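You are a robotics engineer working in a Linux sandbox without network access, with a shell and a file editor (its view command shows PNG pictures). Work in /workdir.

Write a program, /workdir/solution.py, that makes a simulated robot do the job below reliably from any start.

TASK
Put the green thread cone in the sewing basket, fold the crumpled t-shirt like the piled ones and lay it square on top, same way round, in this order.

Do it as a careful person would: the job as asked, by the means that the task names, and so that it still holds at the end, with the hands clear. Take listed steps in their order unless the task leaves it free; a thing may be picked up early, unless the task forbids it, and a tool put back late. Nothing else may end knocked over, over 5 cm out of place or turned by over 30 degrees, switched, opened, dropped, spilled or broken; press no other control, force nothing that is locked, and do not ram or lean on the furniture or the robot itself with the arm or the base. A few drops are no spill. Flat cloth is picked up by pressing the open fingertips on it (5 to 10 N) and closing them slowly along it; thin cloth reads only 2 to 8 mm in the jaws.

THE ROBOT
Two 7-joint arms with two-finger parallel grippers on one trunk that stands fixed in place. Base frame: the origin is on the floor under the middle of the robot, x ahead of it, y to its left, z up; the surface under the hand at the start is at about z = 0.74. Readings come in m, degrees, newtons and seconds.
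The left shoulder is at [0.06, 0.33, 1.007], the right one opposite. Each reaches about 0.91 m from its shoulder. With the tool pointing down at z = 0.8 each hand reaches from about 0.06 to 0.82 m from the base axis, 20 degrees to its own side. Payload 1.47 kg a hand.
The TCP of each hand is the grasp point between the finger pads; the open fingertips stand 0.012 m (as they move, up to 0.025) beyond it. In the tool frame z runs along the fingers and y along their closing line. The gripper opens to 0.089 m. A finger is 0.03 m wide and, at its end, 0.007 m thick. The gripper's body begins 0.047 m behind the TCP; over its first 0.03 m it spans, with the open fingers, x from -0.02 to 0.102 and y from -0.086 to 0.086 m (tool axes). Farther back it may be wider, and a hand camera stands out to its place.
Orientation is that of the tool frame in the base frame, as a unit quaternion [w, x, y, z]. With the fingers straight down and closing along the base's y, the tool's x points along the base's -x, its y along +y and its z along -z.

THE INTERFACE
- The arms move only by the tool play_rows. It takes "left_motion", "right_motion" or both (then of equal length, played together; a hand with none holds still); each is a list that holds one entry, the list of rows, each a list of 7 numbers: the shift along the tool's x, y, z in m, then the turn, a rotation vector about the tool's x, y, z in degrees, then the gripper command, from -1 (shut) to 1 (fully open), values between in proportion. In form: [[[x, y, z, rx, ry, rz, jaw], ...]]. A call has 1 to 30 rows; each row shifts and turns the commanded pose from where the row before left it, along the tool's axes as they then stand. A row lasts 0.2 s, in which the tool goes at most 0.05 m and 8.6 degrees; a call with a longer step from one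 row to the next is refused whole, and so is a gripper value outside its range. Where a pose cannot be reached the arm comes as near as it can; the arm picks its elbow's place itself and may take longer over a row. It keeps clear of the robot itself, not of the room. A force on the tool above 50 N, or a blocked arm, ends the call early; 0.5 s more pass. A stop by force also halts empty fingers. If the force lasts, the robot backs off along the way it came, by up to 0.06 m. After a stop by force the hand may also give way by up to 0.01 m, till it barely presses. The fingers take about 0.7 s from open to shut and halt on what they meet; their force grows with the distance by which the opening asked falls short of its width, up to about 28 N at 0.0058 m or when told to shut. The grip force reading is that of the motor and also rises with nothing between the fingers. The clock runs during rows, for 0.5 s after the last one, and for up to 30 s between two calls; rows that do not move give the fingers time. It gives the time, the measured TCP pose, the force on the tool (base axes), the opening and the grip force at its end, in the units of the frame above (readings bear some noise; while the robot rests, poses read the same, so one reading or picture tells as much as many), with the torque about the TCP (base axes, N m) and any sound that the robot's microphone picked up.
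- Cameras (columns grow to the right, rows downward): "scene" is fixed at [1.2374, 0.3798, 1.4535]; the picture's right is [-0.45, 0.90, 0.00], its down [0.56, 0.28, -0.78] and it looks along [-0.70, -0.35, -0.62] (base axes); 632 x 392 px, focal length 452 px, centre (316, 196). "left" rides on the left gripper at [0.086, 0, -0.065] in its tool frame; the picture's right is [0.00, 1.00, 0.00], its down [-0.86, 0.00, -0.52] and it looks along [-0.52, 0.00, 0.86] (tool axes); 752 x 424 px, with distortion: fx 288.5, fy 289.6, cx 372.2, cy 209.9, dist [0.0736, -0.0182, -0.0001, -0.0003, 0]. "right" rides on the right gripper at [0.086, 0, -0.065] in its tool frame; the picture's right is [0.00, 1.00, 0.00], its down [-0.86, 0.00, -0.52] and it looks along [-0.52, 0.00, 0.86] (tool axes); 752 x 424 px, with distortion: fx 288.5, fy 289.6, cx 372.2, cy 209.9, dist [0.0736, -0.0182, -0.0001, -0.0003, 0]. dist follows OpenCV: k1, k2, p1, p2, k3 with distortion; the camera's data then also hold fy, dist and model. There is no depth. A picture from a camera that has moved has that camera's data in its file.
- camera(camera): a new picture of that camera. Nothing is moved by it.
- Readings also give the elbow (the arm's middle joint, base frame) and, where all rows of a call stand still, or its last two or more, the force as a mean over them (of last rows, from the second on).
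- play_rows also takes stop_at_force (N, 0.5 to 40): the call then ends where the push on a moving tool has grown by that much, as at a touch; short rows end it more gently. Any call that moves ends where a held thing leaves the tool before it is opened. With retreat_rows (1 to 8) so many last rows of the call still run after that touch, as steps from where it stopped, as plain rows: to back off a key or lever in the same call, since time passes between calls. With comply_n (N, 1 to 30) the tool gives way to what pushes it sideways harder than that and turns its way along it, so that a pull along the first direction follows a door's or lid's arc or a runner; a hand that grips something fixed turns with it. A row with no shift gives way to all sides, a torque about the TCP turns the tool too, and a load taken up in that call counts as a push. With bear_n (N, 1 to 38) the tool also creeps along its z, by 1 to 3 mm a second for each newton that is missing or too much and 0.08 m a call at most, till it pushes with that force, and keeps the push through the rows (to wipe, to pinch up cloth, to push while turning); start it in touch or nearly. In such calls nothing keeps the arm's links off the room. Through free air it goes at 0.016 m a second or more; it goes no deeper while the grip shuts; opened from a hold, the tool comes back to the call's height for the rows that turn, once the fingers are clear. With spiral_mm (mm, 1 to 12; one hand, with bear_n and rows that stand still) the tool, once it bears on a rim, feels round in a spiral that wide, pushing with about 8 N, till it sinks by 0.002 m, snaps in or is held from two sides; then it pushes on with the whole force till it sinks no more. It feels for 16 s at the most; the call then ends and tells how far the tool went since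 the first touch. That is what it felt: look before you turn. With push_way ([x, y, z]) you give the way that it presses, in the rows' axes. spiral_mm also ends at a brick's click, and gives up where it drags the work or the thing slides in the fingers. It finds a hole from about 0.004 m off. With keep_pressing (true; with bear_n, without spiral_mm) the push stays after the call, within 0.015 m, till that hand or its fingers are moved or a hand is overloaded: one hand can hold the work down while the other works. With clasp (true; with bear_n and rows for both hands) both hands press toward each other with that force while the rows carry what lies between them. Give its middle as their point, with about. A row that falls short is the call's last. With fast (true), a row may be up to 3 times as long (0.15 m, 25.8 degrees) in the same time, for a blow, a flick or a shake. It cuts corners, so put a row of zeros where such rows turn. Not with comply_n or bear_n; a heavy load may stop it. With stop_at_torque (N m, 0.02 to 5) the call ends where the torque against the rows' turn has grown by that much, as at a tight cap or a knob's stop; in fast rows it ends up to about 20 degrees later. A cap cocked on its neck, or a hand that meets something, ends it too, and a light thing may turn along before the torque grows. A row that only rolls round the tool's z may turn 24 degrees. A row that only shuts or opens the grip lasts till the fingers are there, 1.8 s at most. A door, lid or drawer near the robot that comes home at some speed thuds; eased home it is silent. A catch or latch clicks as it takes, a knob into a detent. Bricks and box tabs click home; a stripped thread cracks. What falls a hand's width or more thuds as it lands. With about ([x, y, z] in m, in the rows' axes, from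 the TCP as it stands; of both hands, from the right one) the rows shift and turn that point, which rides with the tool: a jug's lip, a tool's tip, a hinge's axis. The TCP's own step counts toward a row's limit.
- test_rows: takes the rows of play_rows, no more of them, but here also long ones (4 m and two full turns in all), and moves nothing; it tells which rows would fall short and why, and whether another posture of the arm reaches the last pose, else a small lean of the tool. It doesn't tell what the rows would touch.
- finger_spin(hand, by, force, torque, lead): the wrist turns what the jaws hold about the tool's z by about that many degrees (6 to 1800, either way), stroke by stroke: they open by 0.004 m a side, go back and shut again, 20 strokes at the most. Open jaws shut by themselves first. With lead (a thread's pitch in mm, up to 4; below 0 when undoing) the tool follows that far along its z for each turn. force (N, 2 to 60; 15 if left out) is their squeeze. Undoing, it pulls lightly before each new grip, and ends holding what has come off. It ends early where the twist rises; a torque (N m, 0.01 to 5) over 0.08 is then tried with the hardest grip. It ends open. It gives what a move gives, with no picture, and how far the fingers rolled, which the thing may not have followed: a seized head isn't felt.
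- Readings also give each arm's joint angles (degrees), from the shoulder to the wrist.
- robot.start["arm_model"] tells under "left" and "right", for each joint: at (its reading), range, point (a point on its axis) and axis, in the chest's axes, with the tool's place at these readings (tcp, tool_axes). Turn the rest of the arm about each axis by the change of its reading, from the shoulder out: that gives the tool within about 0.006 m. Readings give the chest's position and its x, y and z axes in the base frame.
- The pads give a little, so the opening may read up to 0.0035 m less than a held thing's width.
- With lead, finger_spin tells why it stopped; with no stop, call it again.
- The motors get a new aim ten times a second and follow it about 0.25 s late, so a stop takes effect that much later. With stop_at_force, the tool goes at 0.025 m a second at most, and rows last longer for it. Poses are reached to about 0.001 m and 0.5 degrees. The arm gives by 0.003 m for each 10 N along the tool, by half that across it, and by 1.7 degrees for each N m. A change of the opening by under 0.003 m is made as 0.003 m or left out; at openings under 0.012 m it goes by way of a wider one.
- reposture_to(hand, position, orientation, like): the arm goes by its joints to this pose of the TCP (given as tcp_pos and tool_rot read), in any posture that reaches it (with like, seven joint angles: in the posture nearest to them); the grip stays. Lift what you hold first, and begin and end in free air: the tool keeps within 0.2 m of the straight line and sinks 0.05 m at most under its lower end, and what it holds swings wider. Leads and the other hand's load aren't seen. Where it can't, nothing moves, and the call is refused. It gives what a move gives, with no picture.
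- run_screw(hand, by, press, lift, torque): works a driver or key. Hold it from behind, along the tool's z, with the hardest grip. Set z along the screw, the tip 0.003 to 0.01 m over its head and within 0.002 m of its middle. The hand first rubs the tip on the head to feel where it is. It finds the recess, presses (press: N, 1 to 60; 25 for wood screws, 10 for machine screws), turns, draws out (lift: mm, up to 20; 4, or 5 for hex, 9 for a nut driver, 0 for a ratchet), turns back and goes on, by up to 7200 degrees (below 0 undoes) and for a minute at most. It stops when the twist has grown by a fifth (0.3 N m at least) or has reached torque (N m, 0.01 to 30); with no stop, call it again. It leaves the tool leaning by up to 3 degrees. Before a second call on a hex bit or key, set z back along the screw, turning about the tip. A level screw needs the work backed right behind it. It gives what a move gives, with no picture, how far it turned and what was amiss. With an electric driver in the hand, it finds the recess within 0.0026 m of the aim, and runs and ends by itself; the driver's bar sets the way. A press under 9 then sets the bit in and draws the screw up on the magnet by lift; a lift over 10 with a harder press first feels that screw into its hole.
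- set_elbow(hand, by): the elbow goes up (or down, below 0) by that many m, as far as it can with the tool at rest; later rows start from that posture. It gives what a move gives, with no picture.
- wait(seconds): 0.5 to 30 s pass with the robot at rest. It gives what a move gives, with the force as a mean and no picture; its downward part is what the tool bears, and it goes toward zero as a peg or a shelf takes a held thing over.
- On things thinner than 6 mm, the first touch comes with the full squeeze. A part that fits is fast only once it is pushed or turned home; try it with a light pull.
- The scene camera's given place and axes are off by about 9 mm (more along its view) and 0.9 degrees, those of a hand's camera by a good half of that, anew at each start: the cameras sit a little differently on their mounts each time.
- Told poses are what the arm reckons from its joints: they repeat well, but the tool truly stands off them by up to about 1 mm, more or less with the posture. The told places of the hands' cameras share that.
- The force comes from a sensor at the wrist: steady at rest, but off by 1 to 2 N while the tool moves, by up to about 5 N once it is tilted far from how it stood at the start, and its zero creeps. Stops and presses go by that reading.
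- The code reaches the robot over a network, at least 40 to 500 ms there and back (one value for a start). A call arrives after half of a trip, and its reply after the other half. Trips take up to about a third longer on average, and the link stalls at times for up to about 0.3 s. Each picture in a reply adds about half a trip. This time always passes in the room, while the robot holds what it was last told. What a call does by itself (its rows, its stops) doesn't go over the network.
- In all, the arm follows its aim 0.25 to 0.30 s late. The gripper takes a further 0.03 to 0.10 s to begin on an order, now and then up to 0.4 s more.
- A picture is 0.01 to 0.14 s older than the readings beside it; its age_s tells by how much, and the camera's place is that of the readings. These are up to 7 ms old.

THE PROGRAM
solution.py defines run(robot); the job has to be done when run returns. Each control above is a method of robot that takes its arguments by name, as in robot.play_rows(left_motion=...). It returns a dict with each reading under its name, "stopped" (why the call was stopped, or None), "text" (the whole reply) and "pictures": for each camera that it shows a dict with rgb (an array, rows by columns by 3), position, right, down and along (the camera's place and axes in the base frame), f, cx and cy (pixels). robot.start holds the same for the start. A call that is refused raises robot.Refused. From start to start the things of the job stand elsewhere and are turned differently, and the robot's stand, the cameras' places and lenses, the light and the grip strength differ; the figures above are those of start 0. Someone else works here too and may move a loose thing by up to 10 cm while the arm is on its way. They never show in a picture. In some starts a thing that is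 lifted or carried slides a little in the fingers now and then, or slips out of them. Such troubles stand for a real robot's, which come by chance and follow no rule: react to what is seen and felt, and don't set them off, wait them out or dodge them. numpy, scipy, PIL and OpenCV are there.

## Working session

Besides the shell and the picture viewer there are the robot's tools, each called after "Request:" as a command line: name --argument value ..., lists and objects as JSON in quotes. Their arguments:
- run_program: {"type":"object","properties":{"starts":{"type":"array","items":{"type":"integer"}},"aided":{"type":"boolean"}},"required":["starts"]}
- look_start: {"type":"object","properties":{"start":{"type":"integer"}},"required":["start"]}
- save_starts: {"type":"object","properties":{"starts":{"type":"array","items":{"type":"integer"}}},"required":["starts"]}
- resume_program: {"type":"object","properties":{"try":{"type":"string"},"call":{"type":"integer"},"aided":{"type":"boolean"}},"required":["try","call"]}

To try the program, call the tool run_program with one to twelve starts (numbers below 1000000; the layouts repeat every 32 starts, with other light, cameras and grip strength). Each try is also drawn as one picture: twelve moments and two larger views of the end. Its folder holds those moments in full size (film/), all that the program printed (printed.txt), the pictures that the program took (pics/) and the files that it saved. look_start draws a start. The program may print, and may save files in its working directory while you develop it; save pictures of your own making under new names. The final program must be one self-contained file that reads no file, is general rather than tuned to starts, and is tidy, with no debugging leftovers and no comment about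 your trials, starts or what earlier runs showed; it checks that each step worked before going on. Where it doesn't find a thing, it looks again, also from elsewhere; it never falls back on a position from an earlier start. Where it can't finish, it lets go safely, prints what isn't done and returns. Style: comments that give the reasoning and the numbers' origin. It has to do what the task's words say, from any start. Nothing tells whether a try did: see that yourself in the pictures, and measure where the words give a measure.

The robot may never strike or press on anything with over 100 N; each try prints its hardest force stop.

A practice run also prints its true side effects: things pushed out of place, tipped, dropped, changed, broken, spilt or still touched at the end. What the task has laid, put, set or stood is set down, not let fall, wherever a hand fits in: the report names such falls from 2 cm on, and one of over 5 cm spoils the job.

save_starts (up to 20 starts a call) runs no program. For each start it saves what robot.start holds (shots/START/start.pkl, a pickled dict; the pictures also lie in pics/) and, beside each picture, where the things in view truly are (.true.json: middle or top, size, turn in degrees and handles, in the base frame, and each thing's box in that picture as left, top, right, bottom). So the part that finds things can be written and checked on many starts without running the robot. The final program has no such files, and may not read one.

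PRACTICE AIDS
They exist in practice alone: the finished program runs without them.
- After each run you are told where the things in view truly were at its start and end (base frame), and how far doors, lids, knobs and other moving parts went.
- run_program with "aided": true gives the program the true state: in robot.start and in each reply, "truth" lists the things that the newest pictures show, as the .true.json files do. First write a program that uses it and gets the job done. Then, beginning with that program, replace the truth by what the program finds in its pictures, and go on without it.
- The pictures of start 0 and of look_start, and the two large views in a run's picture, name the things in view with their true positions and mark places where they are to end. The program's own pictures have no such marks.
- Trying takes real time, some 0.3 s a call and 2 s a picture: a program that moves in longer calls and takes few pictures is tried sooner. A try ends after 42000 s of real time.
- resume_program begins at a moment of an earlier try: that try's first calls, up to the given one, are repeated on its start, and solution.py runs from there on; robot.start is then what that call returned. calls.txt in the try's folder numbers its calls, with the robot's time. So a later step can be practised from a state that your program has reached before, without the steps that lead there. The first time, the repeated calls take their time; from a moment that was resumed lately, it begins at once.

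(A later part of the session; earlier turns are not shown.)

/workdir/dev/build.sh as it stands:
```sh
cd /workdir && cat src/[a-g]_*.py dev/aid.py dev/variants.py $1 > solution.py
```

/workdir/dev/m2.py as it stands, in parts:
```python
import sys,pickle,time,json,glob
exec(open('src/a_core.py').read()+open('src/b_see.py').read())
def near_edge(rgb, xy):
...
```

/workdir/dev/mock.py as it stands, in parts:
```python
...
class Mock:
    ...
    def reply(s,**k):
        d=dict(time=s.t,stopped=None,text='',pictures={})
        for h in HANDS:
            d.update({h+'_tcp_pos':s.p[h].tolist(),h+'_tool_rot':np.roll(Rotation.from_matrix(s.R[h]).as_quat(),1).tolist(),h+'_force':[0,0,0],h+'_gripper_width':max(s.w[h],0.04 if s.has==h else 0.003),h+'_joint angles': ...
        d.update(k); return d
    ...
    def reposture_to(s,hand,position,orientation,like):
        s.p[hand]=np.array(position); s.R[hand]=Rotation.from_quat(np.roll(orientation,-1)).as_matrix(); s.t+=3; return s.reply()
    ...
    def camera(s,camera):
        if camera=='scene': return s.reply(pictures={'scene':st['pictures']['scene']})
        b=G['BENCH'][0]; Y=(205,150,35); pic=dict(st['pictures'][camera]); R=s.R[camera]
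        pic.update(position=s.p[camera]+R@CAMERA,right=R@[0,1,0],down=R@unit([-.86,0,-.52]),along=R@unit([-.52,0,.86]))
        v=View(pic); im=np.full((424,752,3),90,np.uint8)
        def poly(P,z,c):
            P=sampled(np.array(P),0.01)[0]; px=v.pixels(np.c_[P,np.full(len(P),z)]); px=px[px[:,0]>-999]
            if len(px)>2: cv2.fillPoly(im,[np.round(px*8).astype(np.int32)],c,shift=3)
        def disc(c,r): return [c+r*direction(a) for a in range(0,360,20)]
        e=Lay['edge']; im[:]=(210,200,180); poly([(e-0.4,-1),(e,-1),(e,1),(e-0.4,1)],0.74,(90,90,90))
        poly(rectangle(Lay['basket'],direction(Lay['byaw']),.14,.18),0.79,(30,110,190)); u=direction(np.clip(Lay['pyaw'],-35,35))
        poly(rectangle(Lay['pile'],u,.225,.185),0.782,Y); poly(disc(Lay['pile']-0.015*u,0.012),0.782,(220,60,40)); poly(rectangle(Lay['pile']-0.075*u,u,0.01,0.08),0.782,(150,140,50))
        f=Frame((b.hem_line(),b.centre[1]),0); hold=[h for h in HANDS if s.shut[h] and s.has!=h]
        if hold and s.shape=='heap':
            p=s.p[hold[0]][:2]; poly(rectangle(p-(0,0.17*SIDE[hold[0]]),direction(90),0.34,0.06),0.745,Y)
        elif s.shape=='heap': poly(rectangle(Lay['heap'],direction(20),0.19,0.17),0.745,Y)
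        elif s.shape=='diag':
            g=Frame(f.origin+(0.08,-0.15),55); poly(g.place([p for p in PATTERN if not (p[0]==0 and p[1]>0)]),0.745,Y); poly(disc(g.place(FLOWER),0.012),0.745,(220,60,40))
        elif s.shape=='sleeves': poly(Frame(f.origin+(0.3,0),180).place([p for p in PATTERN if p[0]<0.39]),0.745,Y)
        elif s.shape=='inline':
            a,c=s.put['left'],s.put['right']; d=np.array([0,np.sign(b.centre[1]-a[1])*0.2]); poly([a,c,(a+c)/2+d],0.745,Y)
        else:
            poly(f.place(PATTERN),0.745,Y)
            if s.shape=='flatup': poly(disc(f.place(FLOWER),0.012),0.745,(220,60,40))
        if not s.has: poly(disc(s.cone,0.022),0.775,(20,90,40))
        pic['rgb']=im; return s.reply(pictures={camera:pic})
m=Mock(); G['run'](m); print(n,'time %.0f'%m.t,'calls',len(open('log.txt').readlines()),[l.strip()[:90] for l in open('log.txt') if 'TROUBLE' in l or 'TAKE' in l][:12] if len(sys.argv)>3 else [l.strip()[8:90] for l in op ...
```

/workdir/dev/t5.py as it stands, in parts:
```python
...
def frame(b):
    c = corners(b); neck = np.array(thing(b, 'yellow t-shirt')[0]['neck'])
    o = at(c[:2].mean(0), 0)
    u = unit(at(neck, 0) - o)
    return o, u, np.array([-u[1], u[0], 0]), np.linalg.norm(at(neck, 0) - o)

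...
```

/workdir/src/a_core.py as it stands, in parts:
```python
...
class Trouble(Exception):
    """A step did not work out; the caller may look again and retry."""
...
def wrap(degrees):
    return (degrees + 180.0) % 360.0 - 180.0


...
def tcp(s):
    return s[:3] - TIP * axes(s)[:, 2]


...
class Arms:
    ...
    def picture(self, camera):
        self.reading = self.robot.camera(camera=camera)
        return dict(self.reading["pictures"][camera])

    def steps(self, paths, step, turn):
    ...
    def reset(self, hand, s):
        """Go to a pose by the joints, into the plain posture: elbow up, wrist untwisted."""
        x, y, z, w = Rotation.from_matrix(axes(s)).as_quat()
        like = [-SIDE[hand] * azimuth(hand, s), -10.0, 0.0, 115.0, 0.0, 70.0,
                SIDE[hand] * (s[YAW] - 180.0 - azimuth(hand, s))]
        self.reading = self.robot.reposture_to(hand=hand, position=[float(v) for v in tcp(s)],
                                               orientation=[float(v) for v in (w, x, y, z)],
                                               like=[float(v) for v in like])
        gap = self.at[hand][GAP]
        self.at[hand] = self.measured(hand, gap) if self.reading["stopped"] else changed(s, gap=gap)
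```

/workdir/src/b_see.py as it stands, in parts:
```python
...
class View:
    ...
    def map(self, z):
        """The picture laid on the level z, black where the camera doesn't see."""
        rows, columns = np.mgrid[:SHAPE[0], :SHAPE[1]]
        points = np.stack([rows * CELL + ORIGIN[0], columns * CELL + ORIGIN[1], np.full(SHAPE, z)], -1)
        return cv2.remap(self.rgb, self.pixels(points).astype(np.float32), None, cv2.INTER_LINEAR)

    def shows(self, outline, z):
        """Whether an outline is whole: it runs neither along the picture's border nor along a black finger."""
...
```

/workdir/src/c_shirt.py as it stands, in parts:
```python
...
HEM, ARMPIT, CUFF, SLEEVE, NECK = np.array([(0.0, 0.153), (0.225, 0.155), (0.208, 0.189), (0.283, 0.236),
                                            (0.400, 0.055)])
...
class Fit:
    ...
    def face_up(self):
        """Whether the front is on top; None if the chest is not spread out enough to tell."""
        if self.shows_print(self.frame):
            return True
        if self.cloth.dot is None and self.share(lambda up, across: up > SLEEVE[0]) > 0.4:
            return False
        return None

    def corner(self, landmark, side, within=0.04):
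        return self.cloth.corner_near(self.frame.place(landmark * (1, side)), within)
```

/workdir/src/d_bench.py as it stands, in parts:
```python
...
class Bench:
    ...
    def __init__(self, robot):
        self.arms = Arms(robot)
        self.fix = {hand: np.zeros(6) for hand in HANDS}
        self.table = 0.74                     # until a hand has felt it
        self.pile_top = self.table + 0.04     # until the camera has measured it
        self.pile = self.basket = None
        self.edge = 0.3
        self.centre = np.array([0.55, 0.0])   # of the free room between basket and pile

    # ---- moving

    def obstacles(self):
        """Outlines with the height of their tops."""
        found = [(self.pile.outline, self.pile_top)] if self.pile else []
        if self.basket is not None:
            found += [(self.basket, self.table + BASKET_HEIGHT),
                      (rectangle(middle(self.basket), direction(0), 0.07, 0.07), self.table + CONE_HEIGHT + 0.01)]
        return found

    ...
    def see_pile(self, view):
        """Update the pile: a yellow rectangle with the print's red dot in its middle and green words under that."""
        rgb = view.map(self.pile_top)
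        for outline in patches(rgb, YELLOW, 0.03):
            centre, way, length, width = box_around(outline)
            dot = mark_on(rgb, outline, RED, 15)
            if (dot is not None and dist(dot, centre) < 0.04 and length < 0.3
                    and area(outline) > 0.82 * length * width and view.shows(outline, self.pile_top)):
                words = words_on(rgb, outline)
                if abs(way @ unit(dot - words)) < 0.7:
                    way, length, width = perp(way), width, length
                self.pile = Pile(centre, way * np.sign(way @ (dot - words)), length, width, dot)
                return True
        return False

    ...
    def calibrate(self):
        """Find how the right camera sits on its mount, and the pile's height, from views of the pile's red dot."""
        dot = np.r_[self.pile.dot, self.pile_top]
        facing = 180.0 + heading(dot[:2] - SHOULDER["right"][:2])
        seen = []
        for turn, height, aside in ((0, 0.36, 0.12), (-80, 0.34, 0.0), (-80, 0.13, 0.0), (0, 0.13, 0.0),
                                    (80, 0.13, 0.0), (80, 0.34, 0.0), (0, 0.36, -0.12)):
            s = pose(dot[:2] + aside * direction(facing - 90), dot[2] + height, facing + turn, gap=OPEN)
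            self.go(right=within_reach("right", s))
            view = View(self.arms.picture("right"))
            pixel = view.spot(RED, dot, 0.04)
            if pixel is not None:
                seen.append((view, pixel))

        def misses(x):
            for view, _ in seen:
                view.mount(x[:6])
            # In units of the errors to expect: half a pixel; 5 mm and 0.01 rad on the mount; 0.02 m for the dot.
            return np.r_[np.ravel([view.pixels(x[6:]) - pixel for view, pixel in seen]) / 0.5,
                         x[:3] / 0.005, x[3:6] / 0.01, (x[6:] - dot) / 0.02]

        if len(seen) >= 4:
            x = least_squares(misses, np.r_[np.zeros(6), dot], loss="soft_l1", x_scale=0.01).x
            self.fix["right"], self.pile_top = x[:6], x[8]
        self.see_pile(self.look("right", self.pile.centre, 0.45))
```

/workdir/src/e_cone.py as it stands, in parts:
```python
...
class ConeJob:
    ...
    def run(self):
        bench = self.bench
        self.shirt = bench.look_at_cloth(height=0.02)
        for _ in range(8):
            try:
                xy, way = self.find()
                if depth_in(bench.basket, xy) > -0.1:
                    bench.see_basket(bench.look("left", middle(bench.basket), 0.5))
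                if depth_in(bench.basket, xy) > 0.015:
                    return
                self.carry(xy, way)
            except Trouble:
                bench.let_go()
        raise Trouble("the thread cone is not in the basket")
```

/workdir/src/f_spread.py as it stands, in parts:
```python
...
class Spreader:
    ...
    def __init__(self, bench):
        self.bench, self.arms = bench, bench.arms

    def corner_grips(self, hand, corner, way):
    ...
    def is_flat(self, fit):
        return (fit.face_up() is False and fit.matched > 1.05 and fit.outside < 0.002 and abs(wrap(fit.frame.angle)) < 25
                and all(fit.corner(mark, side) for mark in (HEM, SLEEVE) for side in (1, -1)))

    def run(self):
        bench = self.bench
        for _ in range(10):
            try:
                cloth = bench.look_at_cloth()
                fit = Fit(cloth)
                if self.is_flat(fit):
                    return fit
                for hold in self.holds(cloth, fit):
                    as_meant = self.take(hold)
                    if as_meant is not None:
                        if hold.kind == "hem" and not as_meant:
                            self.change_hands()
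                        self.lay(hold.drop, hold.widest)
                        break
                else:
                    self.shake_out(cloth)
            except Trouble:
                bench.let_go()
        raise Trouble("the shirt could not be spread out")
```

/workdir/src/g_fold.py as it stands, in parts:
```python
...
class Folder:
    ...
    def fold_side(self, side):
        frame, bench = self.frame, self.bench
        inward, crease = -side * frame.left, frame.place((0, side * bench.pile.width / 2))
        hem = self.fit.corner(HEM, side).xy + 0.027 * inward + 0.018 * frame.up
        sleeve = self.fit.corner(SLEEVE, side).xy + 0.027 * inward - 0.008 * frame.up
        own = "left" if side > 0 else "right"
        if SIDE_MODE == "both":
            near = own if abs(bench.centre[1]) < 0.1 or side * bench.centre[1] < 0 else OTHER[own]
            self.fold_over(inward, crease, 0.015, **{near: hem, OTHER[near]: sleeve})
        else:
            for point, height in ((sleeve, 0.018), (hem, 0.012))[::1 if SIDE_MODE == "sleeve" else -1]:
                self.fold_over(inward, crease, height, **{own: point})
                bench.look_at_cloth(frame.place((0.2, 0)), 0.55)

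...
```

Request:
run_program --starts '[1,7,10,13,4,27,16,3,22,26,0,21]' --aided true

```text
start 1: the program crashed; ended at 60 s after 52 calls; force stops 0; side effects: tee thread is still touched; picture: runs/010_start1/film.png
truly, at the start (base frame, m): green thread cone middle [0.283, -0.217, 0.783], turned 83.0 degrees; tee basket top [0.506, 0.405, 0.744], turned -62.0 degrees; yellow t-shirt middle [0.514, 0.039, 0.764], its own corners (two of the hem, then the upper outer ends) [[0.497, 0.065, 0.741], [0.494, 0.039, 0.741], [0.553, 0.001, 0.741], [0.433, 0.026, 0.747]], the middle of its top edge [0.571, 0.061, 0.75], 23% lying open; sewing basket middle [0.506, 0.405, 0.765], turned -62.0 degrees; folded yellow t-shirt middle [0.466, -0.429, 0.771], turned -68.0 degrees; folded yellow t-shirt middle [0.479, -0.431, 0.75], turned -70.0 degrees
truly, at the end (base frame, m): green thread cone middle [0.513, 0.408, 0.873], turned 159.0 degrees; tee basket top [0.506, 0.405, 0.744], turned -62.0 degrees; yellow t-shirt middle [0.514, 0.039, 0.764], its own corners (two of the hem, then the upper outer ends) [[0.497, 0.065, 0.741], [0.494, 0.039, 0.741], [0.553, 0.001, 0.741], [0.433, 0.026, 0.747]], the middle of its top edge [0.571, 0.061, 0.75], 23% lying open; sewing basket middle [0.506, 0.405, 0.765], turned -62.0 degrees; folded yellow t-shirt middle [0.466, -0.429, 0.771], turned -68.0 degrees; folded yellow t-shirt middle [0.479, -0.431, 0.75], turned -70.0 degrees
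Traceback (most recent call last):
  File "solution.py", line 1418, in run
    _run(Spy(robot))
    ~~~~^^^^^^^^^^^^
  File "solution.py", line 1347, in run
    ConeJob(bench).run()
    ~~~~~~~~~~~~~~~~~~^^
  File "solution.py", line 1041, in run
    self.carry(xy, way)
    ~~~~~~~~~~^^^^^^^^^
  File "solution.py", line 1012, in carry
    if arms.width(hand) < 0.015:
       ~~~~~~~~~~^^^^^^
  File "solution.py", line 195, in width
    return self.reading[hand + "_gripper_width"]
           ~~~~~~~~~~~~^^^^^^^^^^^^^^^^^^^^^^^^^
KeyError: 'left_gripper_width'

start 7: the program crashed; ended at 89 s after 55 calls; force stops 0; side effects: tee thread is still touched; picture: runs/010_start7/film.png
truly, at the start (base frame, m): green thread cone middle [0.243, -0.265, 0.783], turned 101.0 degrees; tee basket top [0.41, 0.446, 0.744], turned -81.0 degrees; yellow t-shirt middle [0.511, 0.043, 0.764], its own corners (two of the hem, then the upper outer ends) [[0.502, 0.072, 0.741], [0.491, 0.049, 0.741], [0.536, -0.005, 0.741], [0.429, 0.055, 0.747]], the middle of its top edge [0.571, 0.046, 0.75], 23% lying open; folded yellow t-shirt middle [0.462, -0.333, 0.771], turned -77.0 degrees; folded yellow t-shirt middle [0.476, -0.331, 0.75], turned -79.0 degrees; sewing basket middle [0.41, 0.446, 0.765], turned -81.0 degrees
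truly, at the end (base frame, m): green thread cone middle [0.417, 0.447, 0.873], turned -171.0 degrees; tee basket top [0.41, 0.446, 0.744], turned -81.0 degrees; yellow t-shirt middle [0.511, 0.043, 0.764], its own corners (two of the hem, then the upper outer ends) [[0.502, 0.072, 0.741], [0.491, 0.049, 0.741], [0.536, -0.005, 0.741], [0.429, 0.055, 0.747]], the middle of its top edge [0.571, 0.046, 0.75], 23% lying open; sewing basket middle [0.41, 0.446, 0.765], turned -81.0 degrees; folded yellow t-shirt middle [0.462, -0.333, 0.771], turned -77.0 degrees; folded yellow t-shirt middle [0.476, -0.331, 0.75], turned -79.0 degrees
Traceback (most recent call last):
  File "solution.py", line 1418, in run
    _run(Spy(robot))
    ~~~~^^^^^^^^^^^^
  File "solution.py", line 1347, in run
    ConeJob(bench).run()
    ~~~~~~~~~~~~~~~~~~^^
  File "solution.py", line 1041, in run
    self.carry(xy, way)
    ~~~~~~~~~~^^^^^^^^^
  File "solution.py", line 1012, in carry
    if arms.width(hand) < 0.015:
       ~~~~~~~~~~^^^^^^
  File "solution.py", line 195, in width
    return self.reading[hand + "_gripper_width"]
           ~~~~~~~~~~~~^^^^^^^^^^^^^^^^^^^^^^^^^
KeyError: 'left_gripper_width'

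start 10: the program crashed; ended at 72 s after 55 calls; force stops 0; side effects: tee thread is still touched; picture: runs/010_start10/film.png
truly, at the start (base frame, m): green thread cone middle [0.294, -0.198, 0.783], turned -109.0 degrees; tee basket top [0.586, 0.44, 0.744], turned -106.0 degrees; yellow t-shirt middle [0.504, -0.034, 0.764], its own corners (two of the hem, then the upper outer ends) [[0.497, -0.004, 0.741], [0.485, -0.026, 0.741], [0.527, -0.083, 0.741], [0.423, -0.017, 0.747]], the middle of its top edge [0.565, -0.034, 0.75], 23% lying open; sewing basket middle [0.586, 0.44, 0.765], turned -106.0 degrees
truly, at the end (base frame, m): green thread cone middle [0.592, 0.439, 0.873], turned -34.0 degrees; tee basket top [0.586, 0.44, 0.744], turned -106.0 degrees; yellow t-shirt middle [0.504, -0.034, 0.764], its own corners (two of the hem, then the upper outer ends) [[0.497, -0.004, 0.741], [0.485, -0.026, 0.741], [0.527, -0.083, 0.741], [0.423, -0.017, 0.747]], the middle of its top edge [0.565, -0.034, 0.75], 23% lying open; sewing basket middle [0.586, 0.44, 0.765], turned -106.0 degrees; folded yellow t-shirt middle [0.604, -0.355, 0.771], turned -106.0 degrees; folded yellow t-shirt middle [0.611, -0.365, 0.75], turned -109.0 degrees
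Traceback (most recent call last):
  File "solution.py", line 1418, in run
    _run(Spy(robot))
    ~~~~^^^^^^^^^^^^
  File "solution.py", line 1347, in run
    ConeJob(bench).run()
    ~~~~~~~~~~~~~~~~~~^^
  File "solution.py", line 1041, in run
    self.carry(xy, way)
    ~~~~~~~~~~^^^^^^^^^
  File "solution.py", line 1012, in carry
    if arms.width(hand) < 0.015:
       ~~~~~~~~~~^^^^^^
  File "solution.py", line 195, in width
    return self.reading[hand + "_gripper_width"]
           ~~~~~~~~~~~~^^^^^^^^^^^^^^^^^^^^^^^^^
KeyError: 'left_gripper_width'

start 13: the program crashed; ended at 77 s after 55 calls; force stops 0; side effects: tee thread is still touched; picture: runs/010_start13/film.png
truly, at the start (base frame, m): green thread cone middle [0.35, -0.145, 0.783], turned 17.0 degrees; tee basket top [0.534, 0.368, 0.744], turned -62.0 degrees; yellow t-shirt middle [0.449, -0.036, 0.764], its own corners (two of the hem, then the upper outer ends) [[0.443, -0.006, 0.741], [0.43, -0.027, 0.741], [0.469, -0.086, 0.741], [0.369, -0.016, 0.747]], the middle of its top edge [0.509, -0.039, 0.75], 24% lying open; folded yellow t-shirt middle [0.549, -0.405, 0.771], turned -112.0 degrees; folded yellow t-shirt middle [0.555, -0.411, 0.75], turned -115.0 degrees; sewing basket middle [0.534, 0.368, 0.765], turned -62.0 degrees
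truly, at the end (base frame, m): green thread cone middle [0.534, 0.367, 0.866], turned 80.0 degrees; tee basket top [0.534, 0.368, 0.744], turned -62.0 degrees; yellow t-shirt middle [0.449, -0.036, 0.764], its own corners (two of the hem, then the upper outer ends) [[0.443, -0.006, 0.741], [0.43, -0.027, 0.741], [0.469, -0.086, 0.741], [0.369, -0.016, 0.747]], the middle of its top edge [0.509, -0.039, 0.75], 24% lying open; sewing basket middle [0.534, 0.368, 0.765], turned -62.0 degrees; folded yellow t-shirt middle [0.549, -0.405, 0.771], turned -112.0 degrees; folded yellow t-shirt middle [0.555, -0.411, 0.75], turned -115.0 degrees
Traceback (most recent call last):
  File "solution.py", line 1418, in run
    _run(Spy(robot))
    ~~~~^^^^^^^^^^^^
  File "solution.py", line 1347, in run
    ConeJob(bench).run()
    ~~~~~~~~~~~~~~~~~~^^
  File "solution.py", line 1041, in run
    self.carry(xy, way)
    ~~~~~~~~~~^^^^^^^^^
  File "solution.py", line 1012, in carry
    if arms.width(hand) < 0.015:
       ~~~~~~~~~~^^^^^^
  File "solution.py", line 195, in width
    return self.reading[hand + "_gripper_width"]
           ~~~~~~~~~~~~^^^^^^^^^^^^^^^^^^^^^^^^^
KeyError: 'left_gripper_width'

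start 4: the program crashed; ended at 64 s after 52 calls; force stops 0; side effects: tee thread is still touched; picture: runs/010_start4/film.png
truly, at the start (base frame, m): green thread cone middle [0.389, -0.327, 0.783], turned -50.0 degrees; tee basket top [0.375, 0.287, 0.744], turned -85.0 degrees; yellow t-shirt middle [0.53, -0.111, 0.764], its own corners (two of the hem, then the upper outer ends) [[0.529, -0.08, 0.741], [0.513, -0.1, 0.741], [0.544, -0.163, 0.741], [0.454, -0.079, 0.747]], the middle of its top edge [0.59, -0.122, 0.75], 23% lying open; sewing basket middle [0.375, 0.287, 0.765], turned -85.0 degrees; folded yellow t-shirt middle [0.565, -0.485, 0.771], turned -92.0 degrees; folded yellow t-shirt middle [0.575, -0.496, 0.75], turned -95.0 degrees
truly, at the end (base frame, m): green thread cone middle [0.372, 0.291, 0.872], turned 70.0 degrees; tee basket top [0.375, 0.287, 0.744], turned -85.0 degrees; yellow t-shirt middle [0.53, -0.111, 0.764], its own corners (two of the hem, then the upper outer ends) [[0.529, -0.08, 0.741], [0.513, -0.1, 0.741], [0.544, -0.163, 0.741], [0.454, -0.079, 0.747]], the middle of its top edge [0.59, -0.122, 0.75], 23% lying open; sewing basket middle [0.375, 0.287, 0.765], turned -85.0 degrees; folded yellow t-shirt middle [0.565, -0.485, 0.771], turned -92.0 degrees; folded yellow t-shirt middle [0.575, -0.496, 0.75], turned -95.0 degrees
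Traceback (most recent call last):
  File "solution.py", line 1418, in run
    _run(Spy(robot))
    ~~~~^^^^^^^^^^^^
  File "solution.py", line 1347, in run
    ConeJob(bench).run()
    ~~~~~~~~~~~~~~~~~~^^
  File "solution.py", line 1041, in run
    self.carry(xy, way)
    ~~~~~~~~~~^^^^^^^^^
  File "solution.py", line 1012, in carry
    if arms.width(hand) < 0.015:
       ~~~~~~~~~~^^^^^^
  File "solution.py", line 195, in width
    return self.reading[hand + "_gripper_width"]
           ~~~~~~~~~~~~^^^^^^^^^^^^^^^^^^^^^^^^^
KeyError: 'left_gripper_width'

start 27: the program crashed; ended at 68 s after 52 calls; force stops 0; side effects: tee thread is still touched; picture: runs/010_start27/film.png
truly, at the start (base frame, m): green thread cone middle [0.314, -0.194, 0.783], turned 140.0 degrees; tee basket top [0.45, 0.546, 0.744], turned -90.0 degrees; yellow t-shirt middle [0.504, 0.079, 0.764], its own corners (two of the hem, then the upper outer ends) [[0.501, 0.109, 0.741], [0.486, 0.089, 0.741], [0.52, 0.027, 0.741], [0.426, 0.106, 0.747]], the middle of its top edge [0.564, 0.07, 0.75], 23% lying open; sewing basket middle [0.45, 0.546, 0.765], turned -90.0 degrees; folded yellow t-shirt middle [0.535, -0.22, 0.771], turned -87.0 degrees; folded yellow t-shirt middle [0.547, -0.226, 0.75], turned -90.0 degrees
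truly, at the end (base frame, m): green thread cone middle [0.466, 0.547, 0.871], turned -128.0 degrees; tee basket top [0.45, 0.546, 0.744], turned -90.0 degrees; yellow t-shirt middle [0.504, 0.079, 0.764], its own corners (two of the hem, then the upper outer ends) [[0.501, 0.109, 0.741], [0.486, 0.089, 0.741], [0.52, 0.027, 0.741], [0.426, 0.106, 0.747]], the middle of its top edge [0.564, 0.07, 0.75], 23% lying open; sewing basket middle [0.45, 0.546, 0.765], turned -90.0 degrees; folded yellow t-shirt middle [0.535, -0.22, 0.771], turned -87.0 degrees; folded yellow t-shirt middle [0.547, -0.226, 0.75], turned -90.0 degrees
Traceback (most recent call last):
  File "solution.py", line 1418, in run
    _run(Spy(robot))
    ~~~~^^^^^^^^^^^^
  File "solution.py", line 1347, in run
    ConeJob(bench).run()
    ~~~~~~~~~~~~~~~~~~^^
  File "solution.py", line 1041, in run
    self.carry(xy, way)
    ~~~~~~~~~~^^^^^^^^^
  File "solution.py", line 1012, in carry
    if arms.width(hand) < 0.015:
       ~~~~~~~~~~^^^^^^
  File "solution.py", line 195, in width
    return self.reading[hand + "_gripper_width"]
           ~~~~~~~~~~~~^^^^^^^^^^^^^^^^^^^^^^^^^
KeyError: 'left_gripper_width'

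start 16: the program crashed; ended at 64 s after 55 calls; force stops 0; side effects: tee thread is still touched; picture: runs/010_start16/film.png
truly, at the start (base frame, m): green thread cone middle [0.245, -0.208, 0.783], turned -107.0 degrees; tee basket top [0.373, 0.369, 0.744], turned -104.0 degrees; yellow t-shirt middle [0.48, -0.08, 0.764], its own corners (two of the hem, then the upper outer ends) [[0.464, -0.053, 0.741], [0.459, -0.078, 0.741], [0.515, -0.121, 0.741], [0.397, -0.086, 0.747]], the middle of its top edge [0.538, -0.063, 0.75], 23% lying open; sewing basket middle [0.373, 0.369, 0.765], turned -104.0 degrees; folded yellow t-shirt middle [0.334, -0.401, 0.771], turned -92.0 degrees; folded yellow t-shirt middle [0.345, -0.412, 0.75], turned -94.0 degrees
truly, at the end (base frame, m): green thread cone middle [0.38, 0.366, 0.873], turned -32.0 degrees; tee basket top [0.373, 0.369, 0.744], turned -104.0 degrees; yellow t-shirt middle [0.48, -0.08, 0.764], its own corners (two of the hem, then the upper outer ends) [[0.464, -0.053, 0.741], [0.459, -0.078, 0.741], [0.515, -0.121, 0.741], [0.397, -0.086, 0.747]], the middle of its top edge [0.538, -0.063, 0.75], 23% lying open; sewing basket middle [0.373, 0.369, 0.765], turned -104.0 degrees; folded yellow t-shirt middle [0.334, -0.401, 0.771], turned -92.0 degrees; folded yellow t-shirt middle [0.345, -0.412, 0.75], turned -94.0 degrees
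Traceback (most recent call last):
  File "solution.py", line 1418, in run
    _run(Spy(robot))
    ~~~~^^^^^^^^^^^^
  File "solution.py", line 1347, in run
    ConeJob(bench).run()
    ~~~~~~~~~~~~~~~~~~^^
  File "solution.py", line 1041, in run
    self.carry(xy, way)
    ~~~~~~~~~~^^^^^^^^^
  File "solution.py", line 1012, in carry
    if arms.width(hand) < 0.015:
       ~~~~~~~~~~^^^^^^
  File "solution.py", line 195, in width
    return self.reading[hand + "_gripper_width"]
           ~~~~~~~~~~~~^^^^^^^^^^^^^^^^^^^^^^^^^
KeyError: 'left_gripper_width'

start 3: the program crashed; ended at 69 s after 52 calls; force stops 0; side effects: tee thread is still touched; picture: runs/010_start3/film.png
truly, at the start (base frame, m): green thread cone middle [0.373, -0.266, 0.783], turned 61.0 degrees; tee basket top [0.499, 0.402, 0.744], turned -120.0 degrees; yellow t-shirt middle [0.598, -0.012, 0.764], its own corners (two of the hem, then the upper outer ends) [[0.586, 0.017, 0.741], [0.577, -0.007, 0.741], [0.628, -0.057, 0.741], [0.515, -0.007, 0.747]], the middle of its top edge [0.658, -0.003, 0.75], 23% lying open; sewing basket middle [0.499, 0.402, 0.765], turned -120.0 degrees
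truly, at the end (base frame, m): green thread cone middle [0.497, 0.407, 0.872], turned 136.0 degrees; tee basket top [0.499, 0.402, 0.744], turned -120.0 degrees; yellow t-shirt middle [0.598, -0.012, 0.764], its own corners (two of the hem, then the upper outer ends) [[0.586, 0.017, 0.741], [0.577, -0.007, 0.741], [0.628, -0.057, 0.741], [0.515, -0.007, 0.747]], the middle of its top edge [0.658, -0.003, 0.75], 23% lying open; sewing basket middle [0.499, 0.402, 0.765], turned -120.0 degrees; folded yellow t-shirt middle [0.671, -0.396, 0.771], turned -100.0 degrees
Traceback (most recent call last):
  File "solution.py", line 1418, in run
    _run(Spy(robot))
    ~~~~^^^^^^^^^^^^
  File "solution.py", line 1347, in run
    ConeJob(bench).run()
    ~~~~~~~~~~~~~~~~~~^^
  File "solution.py", line 1041, in run
    self.carry(xy, way)
    ~~~~~~~~~~^^^^^^^^^
  File "solution.py", line 1012, in carry
    if arms.width(hand) < 0.015:
       ~~~~~~~~~~^^^^^^
  File "solution.py", line 195, in width
    return self.reading[hand + "_gripper_width"]
           ~~~~~~~~~~~~^^^^^^^^^^^^^^^^^^^^^^^^^
KeyError: 'left_gripper_width'

start 22: the program crashed; ended at 77 s after 55 calls; force stops 0; side effects: tee thread is still touched; picture: runs/010_start22/film.png
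truly, at the start (base frame, m): green thread cone middle [0.371, -0.363, 0.783], turned 166.0 degrees; tee basket top [0.534, 0.207, 0.744], turned -54.0 degrees; yellow t-shirt middle [0.589, -0.208, 0.764], its own corners (two of the hem, then the upper outer ends) [[0.582, -0.178, 0.741], [0.57, -0.2, 0.741], [0.612, -0.257, 0.741], [0.508, -0.19, 0.747]], the middle of its top edge [0.65, -0.209, 0.75], 23% lying open; sewing basket middle [0.534, 0.207, 0.765], turned -54.0 degrees
truly, at the end (base frame, m): green thread cone middle [0.525, 0.214, 0.874], turned -149.0 degrees; tee basket top [0.534, 0.207, 0.744], turned -54.0 degrees; yellow t-shirt middle [0.589, -0.208, 0.764], its own corners (two of the hem, then the upper outer ends) [[0.582, -0.178, 0.741], [0.57, -0.2, 0.741], [0.612, -0.257, 0.741], [0.508, -0.19, 0.747]], the middle of its top edge [0.65, -0.209, 0.75], 23% lying open; sewing basket middle [0.534, 0.207, 0.765], turned -54.0 degrees
Traceback (most recent call last):
  File "solution.py", line 1418, in run
    _run(Spy(robot))
    ~~~~^^^^^^^^^^^^
  File "solution.py", line 1347, in run
    ConeJob(bench).run()
    ~~~~~~~~~~~~~~~~~~^^
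  File "solution.py", line 1041, in run
    self.carry(xy, way)
    ~~~~~~~~~~^^^^^^^^^
  File "solution.py", line 1012, in carry
    if arms.width(hand) < 0.015:
       ~~~~~~~~~~^^^^^^
  File "solution.py", line 195, in width
    return self.reading[hand + "_gripper_width"]
           ~~~~~~~~~~~~^^^^^^^^^^^^^^^^^^^^^^^^^
KeyError: 'left_gripper_width'

start 26: the program crashed; ended at 73 s after 52 calls; force stops 0; side effects: tee thread is still touched; picture: runs/010_start26/film.png
truly, at the start (base frame, m): green thread cone middle [0.507, 0.058, 0.783], turned -56.0 degrees; tee basket top [0.624, 0.577, 0.744], turned -112.0 degrees; yellow t-shirt middle [0.664, 0.219, 0.764], its own corners (two of the hem, then the upper outer ends) [[0.645, 0.243, 0.741], [0.643, 0.218, 0.741], [0.705, 0.183, 0.741], [0.583, 0.201, 0.747]], the middle of its top edge [0.719, 0.243, 0.75], 23% lying open; folded yellow t-shirt middle [0.657, -0.168, 0.771], turned -79.0 degrees; folded yellow t-shirt middle [0.671, -0.167, 0.75], turned -81.0 degrees; sewing basket middle [0.624, 0.577, 0.765], turned -112.0 degrees
truly, at the end (base frame, m): green thread cone middle [0.627, 0.576, 0.873], turned 3.0 degrees; tee basket top [0.624, 0.577, 0.744], turned -112.0 degrees; yellow t-shirt middle [0.664, 0.219, 0.764], its own corners (two of the hem, then the upper outer ends) [[0.645, 0.243, 0.741], [0.643, 0.218, 0.741], [0.705, 0.183, 0.741], [0.583, 0.201, 0.747]], the middle of its top edge [0.719, 0.243, 0.75], 23% lying open; sewing basket middle [0.624, 0.577, 0.765], turned -112.0 degrees; folded yellow t-shirt middle [0.657, -0.168, 0.771], turned -79.0 degrees; folded yellow t-shirt middle [0.671, -0.167, 0.75], turned -81.0 degrees
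Traceback (most recent call last):
  File "solution.py", line 1418, in run
    _run(Spy(robot))
    ~~~~^^^^^^^^^^^^
  File "solution.py", line 1347, in run
    ConeJob(bench).run()
    ~~~~~~~~~~~~~~~~~~^^
  File "solution.py", line 1041, in run
    self.carry(xy, way)
    ~~~~~~~~~~^^^^^^^^^
  File "solution.py", line 1012, in carry
    if arms.width(hand) < 0.015:
       ~~~~~~~~~~^^^^^^
  File "solution.py", line 195, in width
    return self.reading[hand + "_gripper_width"]
           ~~~~~~~~~~~~^^^^^^^^^^^^^^^^^^^^^^^^^
KeyError: 'left_gripper_width'

start 0: the program crashed; ended at 71 s after 55 calls; force stops 0; side effects: tee thread is still touched; picture: runs/010_start0/film.png
truly, at the start (base frame, m): green thread cone middle [0.522, -0.333, 0.783], turned -23.0 degrees; tee basket top [0.62, 0.317, 0.744], turned -110.0 degrees; yellow t-shirt middle [0.658, -0.097, 0.764], its own corners (two of the hem, then the upper outer ends) [[0.654, -0.067, 0.741], [0.64, -0.088, 0.741], [0.677, -0.148, 0.741], [0.579, -0.073, 0.747]], the middle of its top edge [0.719, -0.103, 0.75], 24% lying open; sewing basket middle [0.62, 0.317, 0.765], turned -110.0 degrees
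truly, at the end (base frame, m): green thread cone middle [0.629, 0.313, 0.87], turned 36.0 degrees; tee basket top [0.62, 0.317, 0.744], turned -110.0 degrees; yellow t-shirt middle [0.658, -0.097, 0.764], its own corners (two of the hem, then the upper outer ends) [[0.654, -0.067, 0.741], [0.64, -0.088, 0.741], [0.677, -0.148, 0.741], [0.579, -0.073, 0.747]], the middle of its top edge [0.719, -0.103, 0.75], 24% lying open; sewing basket middle [0.62, 0.317, 0.765], turned -110.0 degrees; folded yellow t-shirt middle [0.732, -0.452, 0.771], turned -111.0 degrees
Traceback (most recent call last):
  File "solution.py", line 1418, in run
    _run(Spy(robot))
    ~~~~^^^^^^^^^^^^
  File "solution.py", line 1347, in run
    ConeJob(bench).run()
    ~~~~~~~~~~~~~~~~~~^^
  File "solution.py", line 1041, in run
    self.carry(xy, way)
    ~~~~~~~~~~^^^^^^^^^
  File "solution.py", line 1012, in carry
    if arms.width(hand) < 0.015:
       ~~~~~~~~~~^^^^^^
  File "solution.py", line 195, in width
    return self.reading[hand + "_gripper_width"]
           ~~~~~~~~~~~~^^^^^^^^^^^^^^^^^^^^^^^^^
KeyError: 'left_gripper_width'

start 21: the program crashed; ended at 89 s after 68 calls; force stops 0; side effects: tee thread is still touched; picture: runs/010_start21/film.png
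truly, at the start (base frame, m): green thread cone middle [0.567, -0.358, 0.783], turned 129.0 degrees; tee basket top [0.592, 0.288, 0.744], turned -97.0 degrees; yellow t-shirt middle [0.7, -0.11, 0.764], its own corners (two of the hem, then the upper outer ends) [[0.681, -0.086, 0.741], [0.679, -0.111, 0.741], [0.741, -0.145, 0.741], [0.619, -0.129, 0.747]], the middle of its top edge [0.755, -0.085, 0.75], 23% lying open; sewing basket middle [0.592, 0.288, 0.765], turned -97.0 degrees
truly, at the end (base frame, m): green thread cone middle [0.587, 0.281, 0.872], turned -156.0 degrees; tee basket top [0.592, 0.288, 0.744], turned -97.0 degrees; yellow t-shirt middle [0.7, -0.11, 0.764], its own corners (two of the hem, then the upper outer ends) [[0.681, -0.086, 0.741], [0.679, -0.111, 0.741], [0.741, -0.145, 0.741], [0.619, -0.129, 0.747]], the middle of its top edge [0.755, -0.085, 0.75], 23% lying open; sewing basket middle [0.592, 0.288, 0.765], turned -97.0 degrees; folded yellow t-shirt middle [0.655, -0.534, 0.771], turned -96.0 degrees; folded yellow t-shirt middle [0.665, -0.549, 0.75], turned -98.0 degrees
Traceback (most recent call last):
  File "solution.py", line 1418, in run
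    _run(Spy(robot))
    ~~~~^^^^^^^^^^^^
  File "solution.py", line 1347, in run
    ConeJob(bench).run()
    ~~~~~~~~~~~~~~~~~~^^
  File "solution.py", line 1041, in run
    self.carry(xy, way)
    ~~~~~~~~~~^^^^^^^^^
  File "solution.py", line 1012, in carry
    if arms.width(hand) < 0.015:
       ~~~~~~~~~~^^^^^^
  File "solution.py", line 195, in width
    return self.reading[hand + "_gripper_width"]
           ~~~~~~~~~~~~^^^^^^^^^^^^^^^^^^^^^^^^^
KeyError: 'left_gripper_width'
```

```bash
cd /workdir && python3 - <<'EOF'
import pickle,glob,numpy as np
s=open('src/a_core.py').read()
s=s.replace('''        self.reading = self.robot.camera(camera=camera)
        return dict(self.reading["pictures"][camera])
''','''        return self.robot.camera(camera=camera)["pictures"][camera]
''')
open('src/a_core.py','w').write(s)
s=open('dev/mock.py').read()
s=s.replace("return s.reply(pictures={camera:pic})","return dict(pictures={camera:pic})")
open('dev/mock.py','w').write(s)
T={1:(.466,-.429,22),7:(.462,-.333,13),10:(.604,-.355,-16),13:(.549,-.405,-22),4:(.565,-.485,-2),27:(.535,-.22,3),16:(.334,-.401,-2),3:(.671,-.396,-10),26:(.657,-.168,11),0:(.732,-.452,-21),21:(.655,-.534,-6)}
for n,t in T.items():
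    p=pickle.load(open(sorted(glob.glob(f'runs/010_start{n}/*.pkl'))[-1],'rb')); st=p[3]; P=st['pile']
    print(n,'d',((P['centre']-t[:2])*1000).round(0),round(np.degrees(np.arctan2(P['up'][1],P['up'][0]))-t[2],1),'size %.3f %.3f top %.4f edge %.3f'%(P['length'],P['width'],st['pile_top'],st['edge']),(st['fix']['right']*1000).round(0),st['centre'].round(2))
print(p[2].keys())
EOF
grep -h "TROUBLE\|!!\|short\|REFUSED" runs/010_start*/log.txt | cut -c1-220 | head -12; grep -v came runs/010_start7/log.txt | cut -c1-130 | tail -14
```

```text
1 d [-1.  2.] -1.0 size 0.220 0.184 top 0.7722 edge 0.192 [2. 2. 1. 2. 2. 1.] [0.54 0.  ]
7 d [1. 1.] -0.9 size 0.221 0.186 top 0.7662 edge 0.198 [ 2. -5. -4.  7. -5. -3.] [0.54 0.07]
10 d [0. 1.] -1.6 size 0.221 0.185 top 0.7680 edge 0.248 [ 2. -2. -2. -3.  2. -4.] [0.54 0.06]
13 d [0. 2.] -1.2 size 0.219 0.183 top 0.7721 edge 0.194 [-1.  3.  1. -4. -4. -4.] [ 0.54 -0.01]
4 d [-2.  1.] -0.7 size 0.219 0.184 top 0.7727 edge 0.192 [-3.  7.  2. -2.  3. -4.] [ 0.54 -0.09]
27 d [-0.  3.] -1.7 size 0.221 0.184 top 0.7724 edge 0.244 [ 1. -8. -4. -2. 10. -1.] [0.54 0.18]
16 d [-3. -0.] -0.6 size 0.219 0.182 top 0.7817 edge 0.188 [-0. 10.  3. -5. -1. -0.] [ 0.54 -0.01]
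3 d [-0.  2.] -0.5 size 0.219 0.183 top 0.7729 edge 0.292 [ -2.  -2.   7. -10.   5.  -1.] [0.54 0.01]
26 d [-1.  1.] -1.3 size 0.220 0.185 top 0.7744 edge 0.390 [-2.  1.  2. -9. -0.  1.] [0.61 0.21]
0 d [-2.  1.] -0.8 size 0.219 0.184 top 0.7731 edge 0.340 [-4.  1.  5. -4. -4.  3.] [ 0.56 -0.06]
21 d [-1. -0.] -0.7 size 0.221 0.183 top 0.7740 edge 0.390 [-1. -0. -2. -2.  8. -4.] [ 0.61 -0.11]
dict_keys(['stopped', 'text', 'taken', 'truth'])
   !! stopped in row 1 (right hand): the force on the tool changed by as much as was asked; the commanded pose now lies on the row's line, as far along as the tool got
25 play calibrate:901 t=39.4 r=2 r[ 0.438 -0.338  1.145] F[ 0.3 -0.1 -0.5] w0.0888 j[ 13 -18 -11 105  -4  92 -77]
28 play calibrate:901 t=44.0 r=2 r[ 0.436 -0.459  1.166] F[-0.1  0.  -0.1] w0.0888 j[ -3 -13 -14  98  -3  95 -15]
31 play go_alone:693 t=48.0 r=2 l[0.42  0.441 1.064] F[0.3 0.  0.6] w0.0888 j[  7 -22 -20 121  -7  79  15] r[ 0.397 -0.337  1.101]
34 play go_alone:693 t=52.7 r=3 l[0.42  0.441 1.065] F[0.3 0.1 0.2] w0.0888 j[  7 -22 -20 121  -7  79  15] r[0.366 0.043 1.287] F[
   SURVEY {'fix': {'left': [0.0, 0.0, 0.0, 0.0, 0.0, 0.0], 'right': [0.0015, -0.0048, -0.0036, 0.0066, -0.0048, -0.0027]}, 'table'
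37 play go_alone:693 t=55.8 r=1 l[0.42  0.441 1.065] F[0.3 0.1 0.1] w0.0888 j[  7 -22 -20 121  -7  79  15] r[0.424 0.022 1.28 ] F[
40 play go_alone:693 t=59.1 r=1 l[0.42  0.441 1.065] F[0.3 0.  0.1] w0.0888 j[  7 -22 -20 121  -7  79  15] r[ 0.37  -0.053  1.307]
43 play go_alone:693 t=63.4 r=2 l[0.482 0.371 1.312] F[-0.1  0.9 -0.2] w0.0888 j[ 14 -11 -16  74  -2  98  -3] r[ 0.42  -0.301  1.0
46 play go_alone:693 t=67.4 r=2 l[0.42  0.44  1.065] F[ 0.   0.  -0.1] w0.0888 j[  8 -22 -21 121  -8  80  15] r[ 0.236 -0.273  1.0
49 play go_alone:693 t=73.5 r=4 l[ 0.239 -0.266  0.878] F[0.1 0.1 0.1] w0.0756 j[ 56  36  24  84 -16  63   9] r[ 0.38  -0.401  1.0
51 play carry:1001 t=75.4 r=1 l[ 0.239 -0.265  0.859] F[0.3 0.2 0.6] w0.0756 j[ 56  37  23  86 -16  60  10]
52 play carry:1002 t=79.2 r=3 l[ 0.239 -0.266  0.788] F[ 0.2 -0.1  0.2] w0.0756 j[ 58  43  20  88 -18  52  10]
53 play carry:1004 t=81.3 r=2 l[ 0.239 -0.266  0.788] F[0.4 0.2 0.3] w0.0420 j[ 58  43  20  88 -18  52  10]
54 play carry:1008 t=88.0 r=7 l[0.416 0.447 0.878] F[ 0.   0.2 -0.4] w0.0420 j[  1 -11 -19 144  -5  47   3]
```

```bash
cd /workdir && python3 - <<'EOF'
s=open('src/a_core.py').read()
s=s.replace('''        self.reading = self.robot.reposture_to(hand=hand, position=[float(v) for v in tcp(s)],
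                                               orientation=[float(v) for v in (w, x, y, z)],
                                               like=[float(v) for v in like])
''','''        try:
            self.reading = self.robot.reposture_to(hand=hand, position=[float(v) for v in tcp(s)],
                                                   orientation=[float(v) for v in (w, x, y, z)],
                                                   like=[float(v) for v in like])
        except self.robot.Refused as refusal:
            raise Trouble(str(refusal))
''')
open('src/a_core.py','w').write(s)
s=open('src/d_bench.py').read()
s=s.replace('''            self.fix["right"], self.pile_top = x[:6], x[8]
''','''            self.fix["right"], self.pile_level = x[:6], x[8]
''')
s=s.replace('''        self.pile_top = self.table + 0.04     # until the camera has measured it
''','''        self.pile_level = self.table + 0.035  # of the pile's print, until the camera has measured it
''')
s=s.replace("view.map(self.pile_top)","view.map(self.pile_level)").replace("view.shows(outline, self.pile_top)","view.shows(outline, self.pile_level)").replace("np.r_[self.pile.dot, self.pile_top]","np.r_[self.pile.dot, self.pile_level]")
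s=s.replace('''    # ---- moving
''','''    @property
    def pile_top(self):
        """The pile's rounded edges and its collar stand a little higher than its print."""
        return self.pile_level + 0.008

    # ---- moving
''')
open('src/d_bench.py','w').write(s)
s=open('src/f_spread.py').read()
s=s.replace('''        return (fit.face_up() is False and fit.matched > 1.05 and fit.outside < 0.002 and abs(wrap(fit.frame.angle)) < 25
                and all(fit.corner(mark, side) for mark in (HEM, SLEEVE) for side in (1, -1)))
''','''        self.tries += fit.face_up() is False and abs(wrap(fit.frame.angle)) < 25
        return (fit.face_up() is False and fit.matched > (1.15 if self.tries < 2 else 0.8) and abs(wrap(fit.frame.angle)) < 25
                and all(fit.corner(mark, side, 0.04 if self.tries < 2 else 0.1) for mark in (HEM, SLEEVE) for side in (1, -1)))
''')
s=s.replace("        self.bench, self.arms = bench, bench.arms\n","        self.bench, self.arms, self.tries = bench, bench.arms, 0\n")
s=s.replace("for _ in range(10):","for _ in range(8):")
open('src/f_spread.py','w').write(s)
s=open('src/g_fold.py').read()
s=s.replace("self.fit.corner(HEM, side)","self.fit.corner(HEM, side, 0.1)").replace("self.fit.corner(SLEEVE, side)","self.fit.corner(SLEEVE, side, 0.1)")
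open('src/g_fold.py','w').write(s)
EOF
sh dev/build.sh; for n in 1 10 16; do python3 dev/mock.py $n 2>&1 | tail -4 | cut -c1-200; done
```

```text
1 time 299 calls 173 []
10 time 286 calls 159 []
16 time 313 calls 181 []
```

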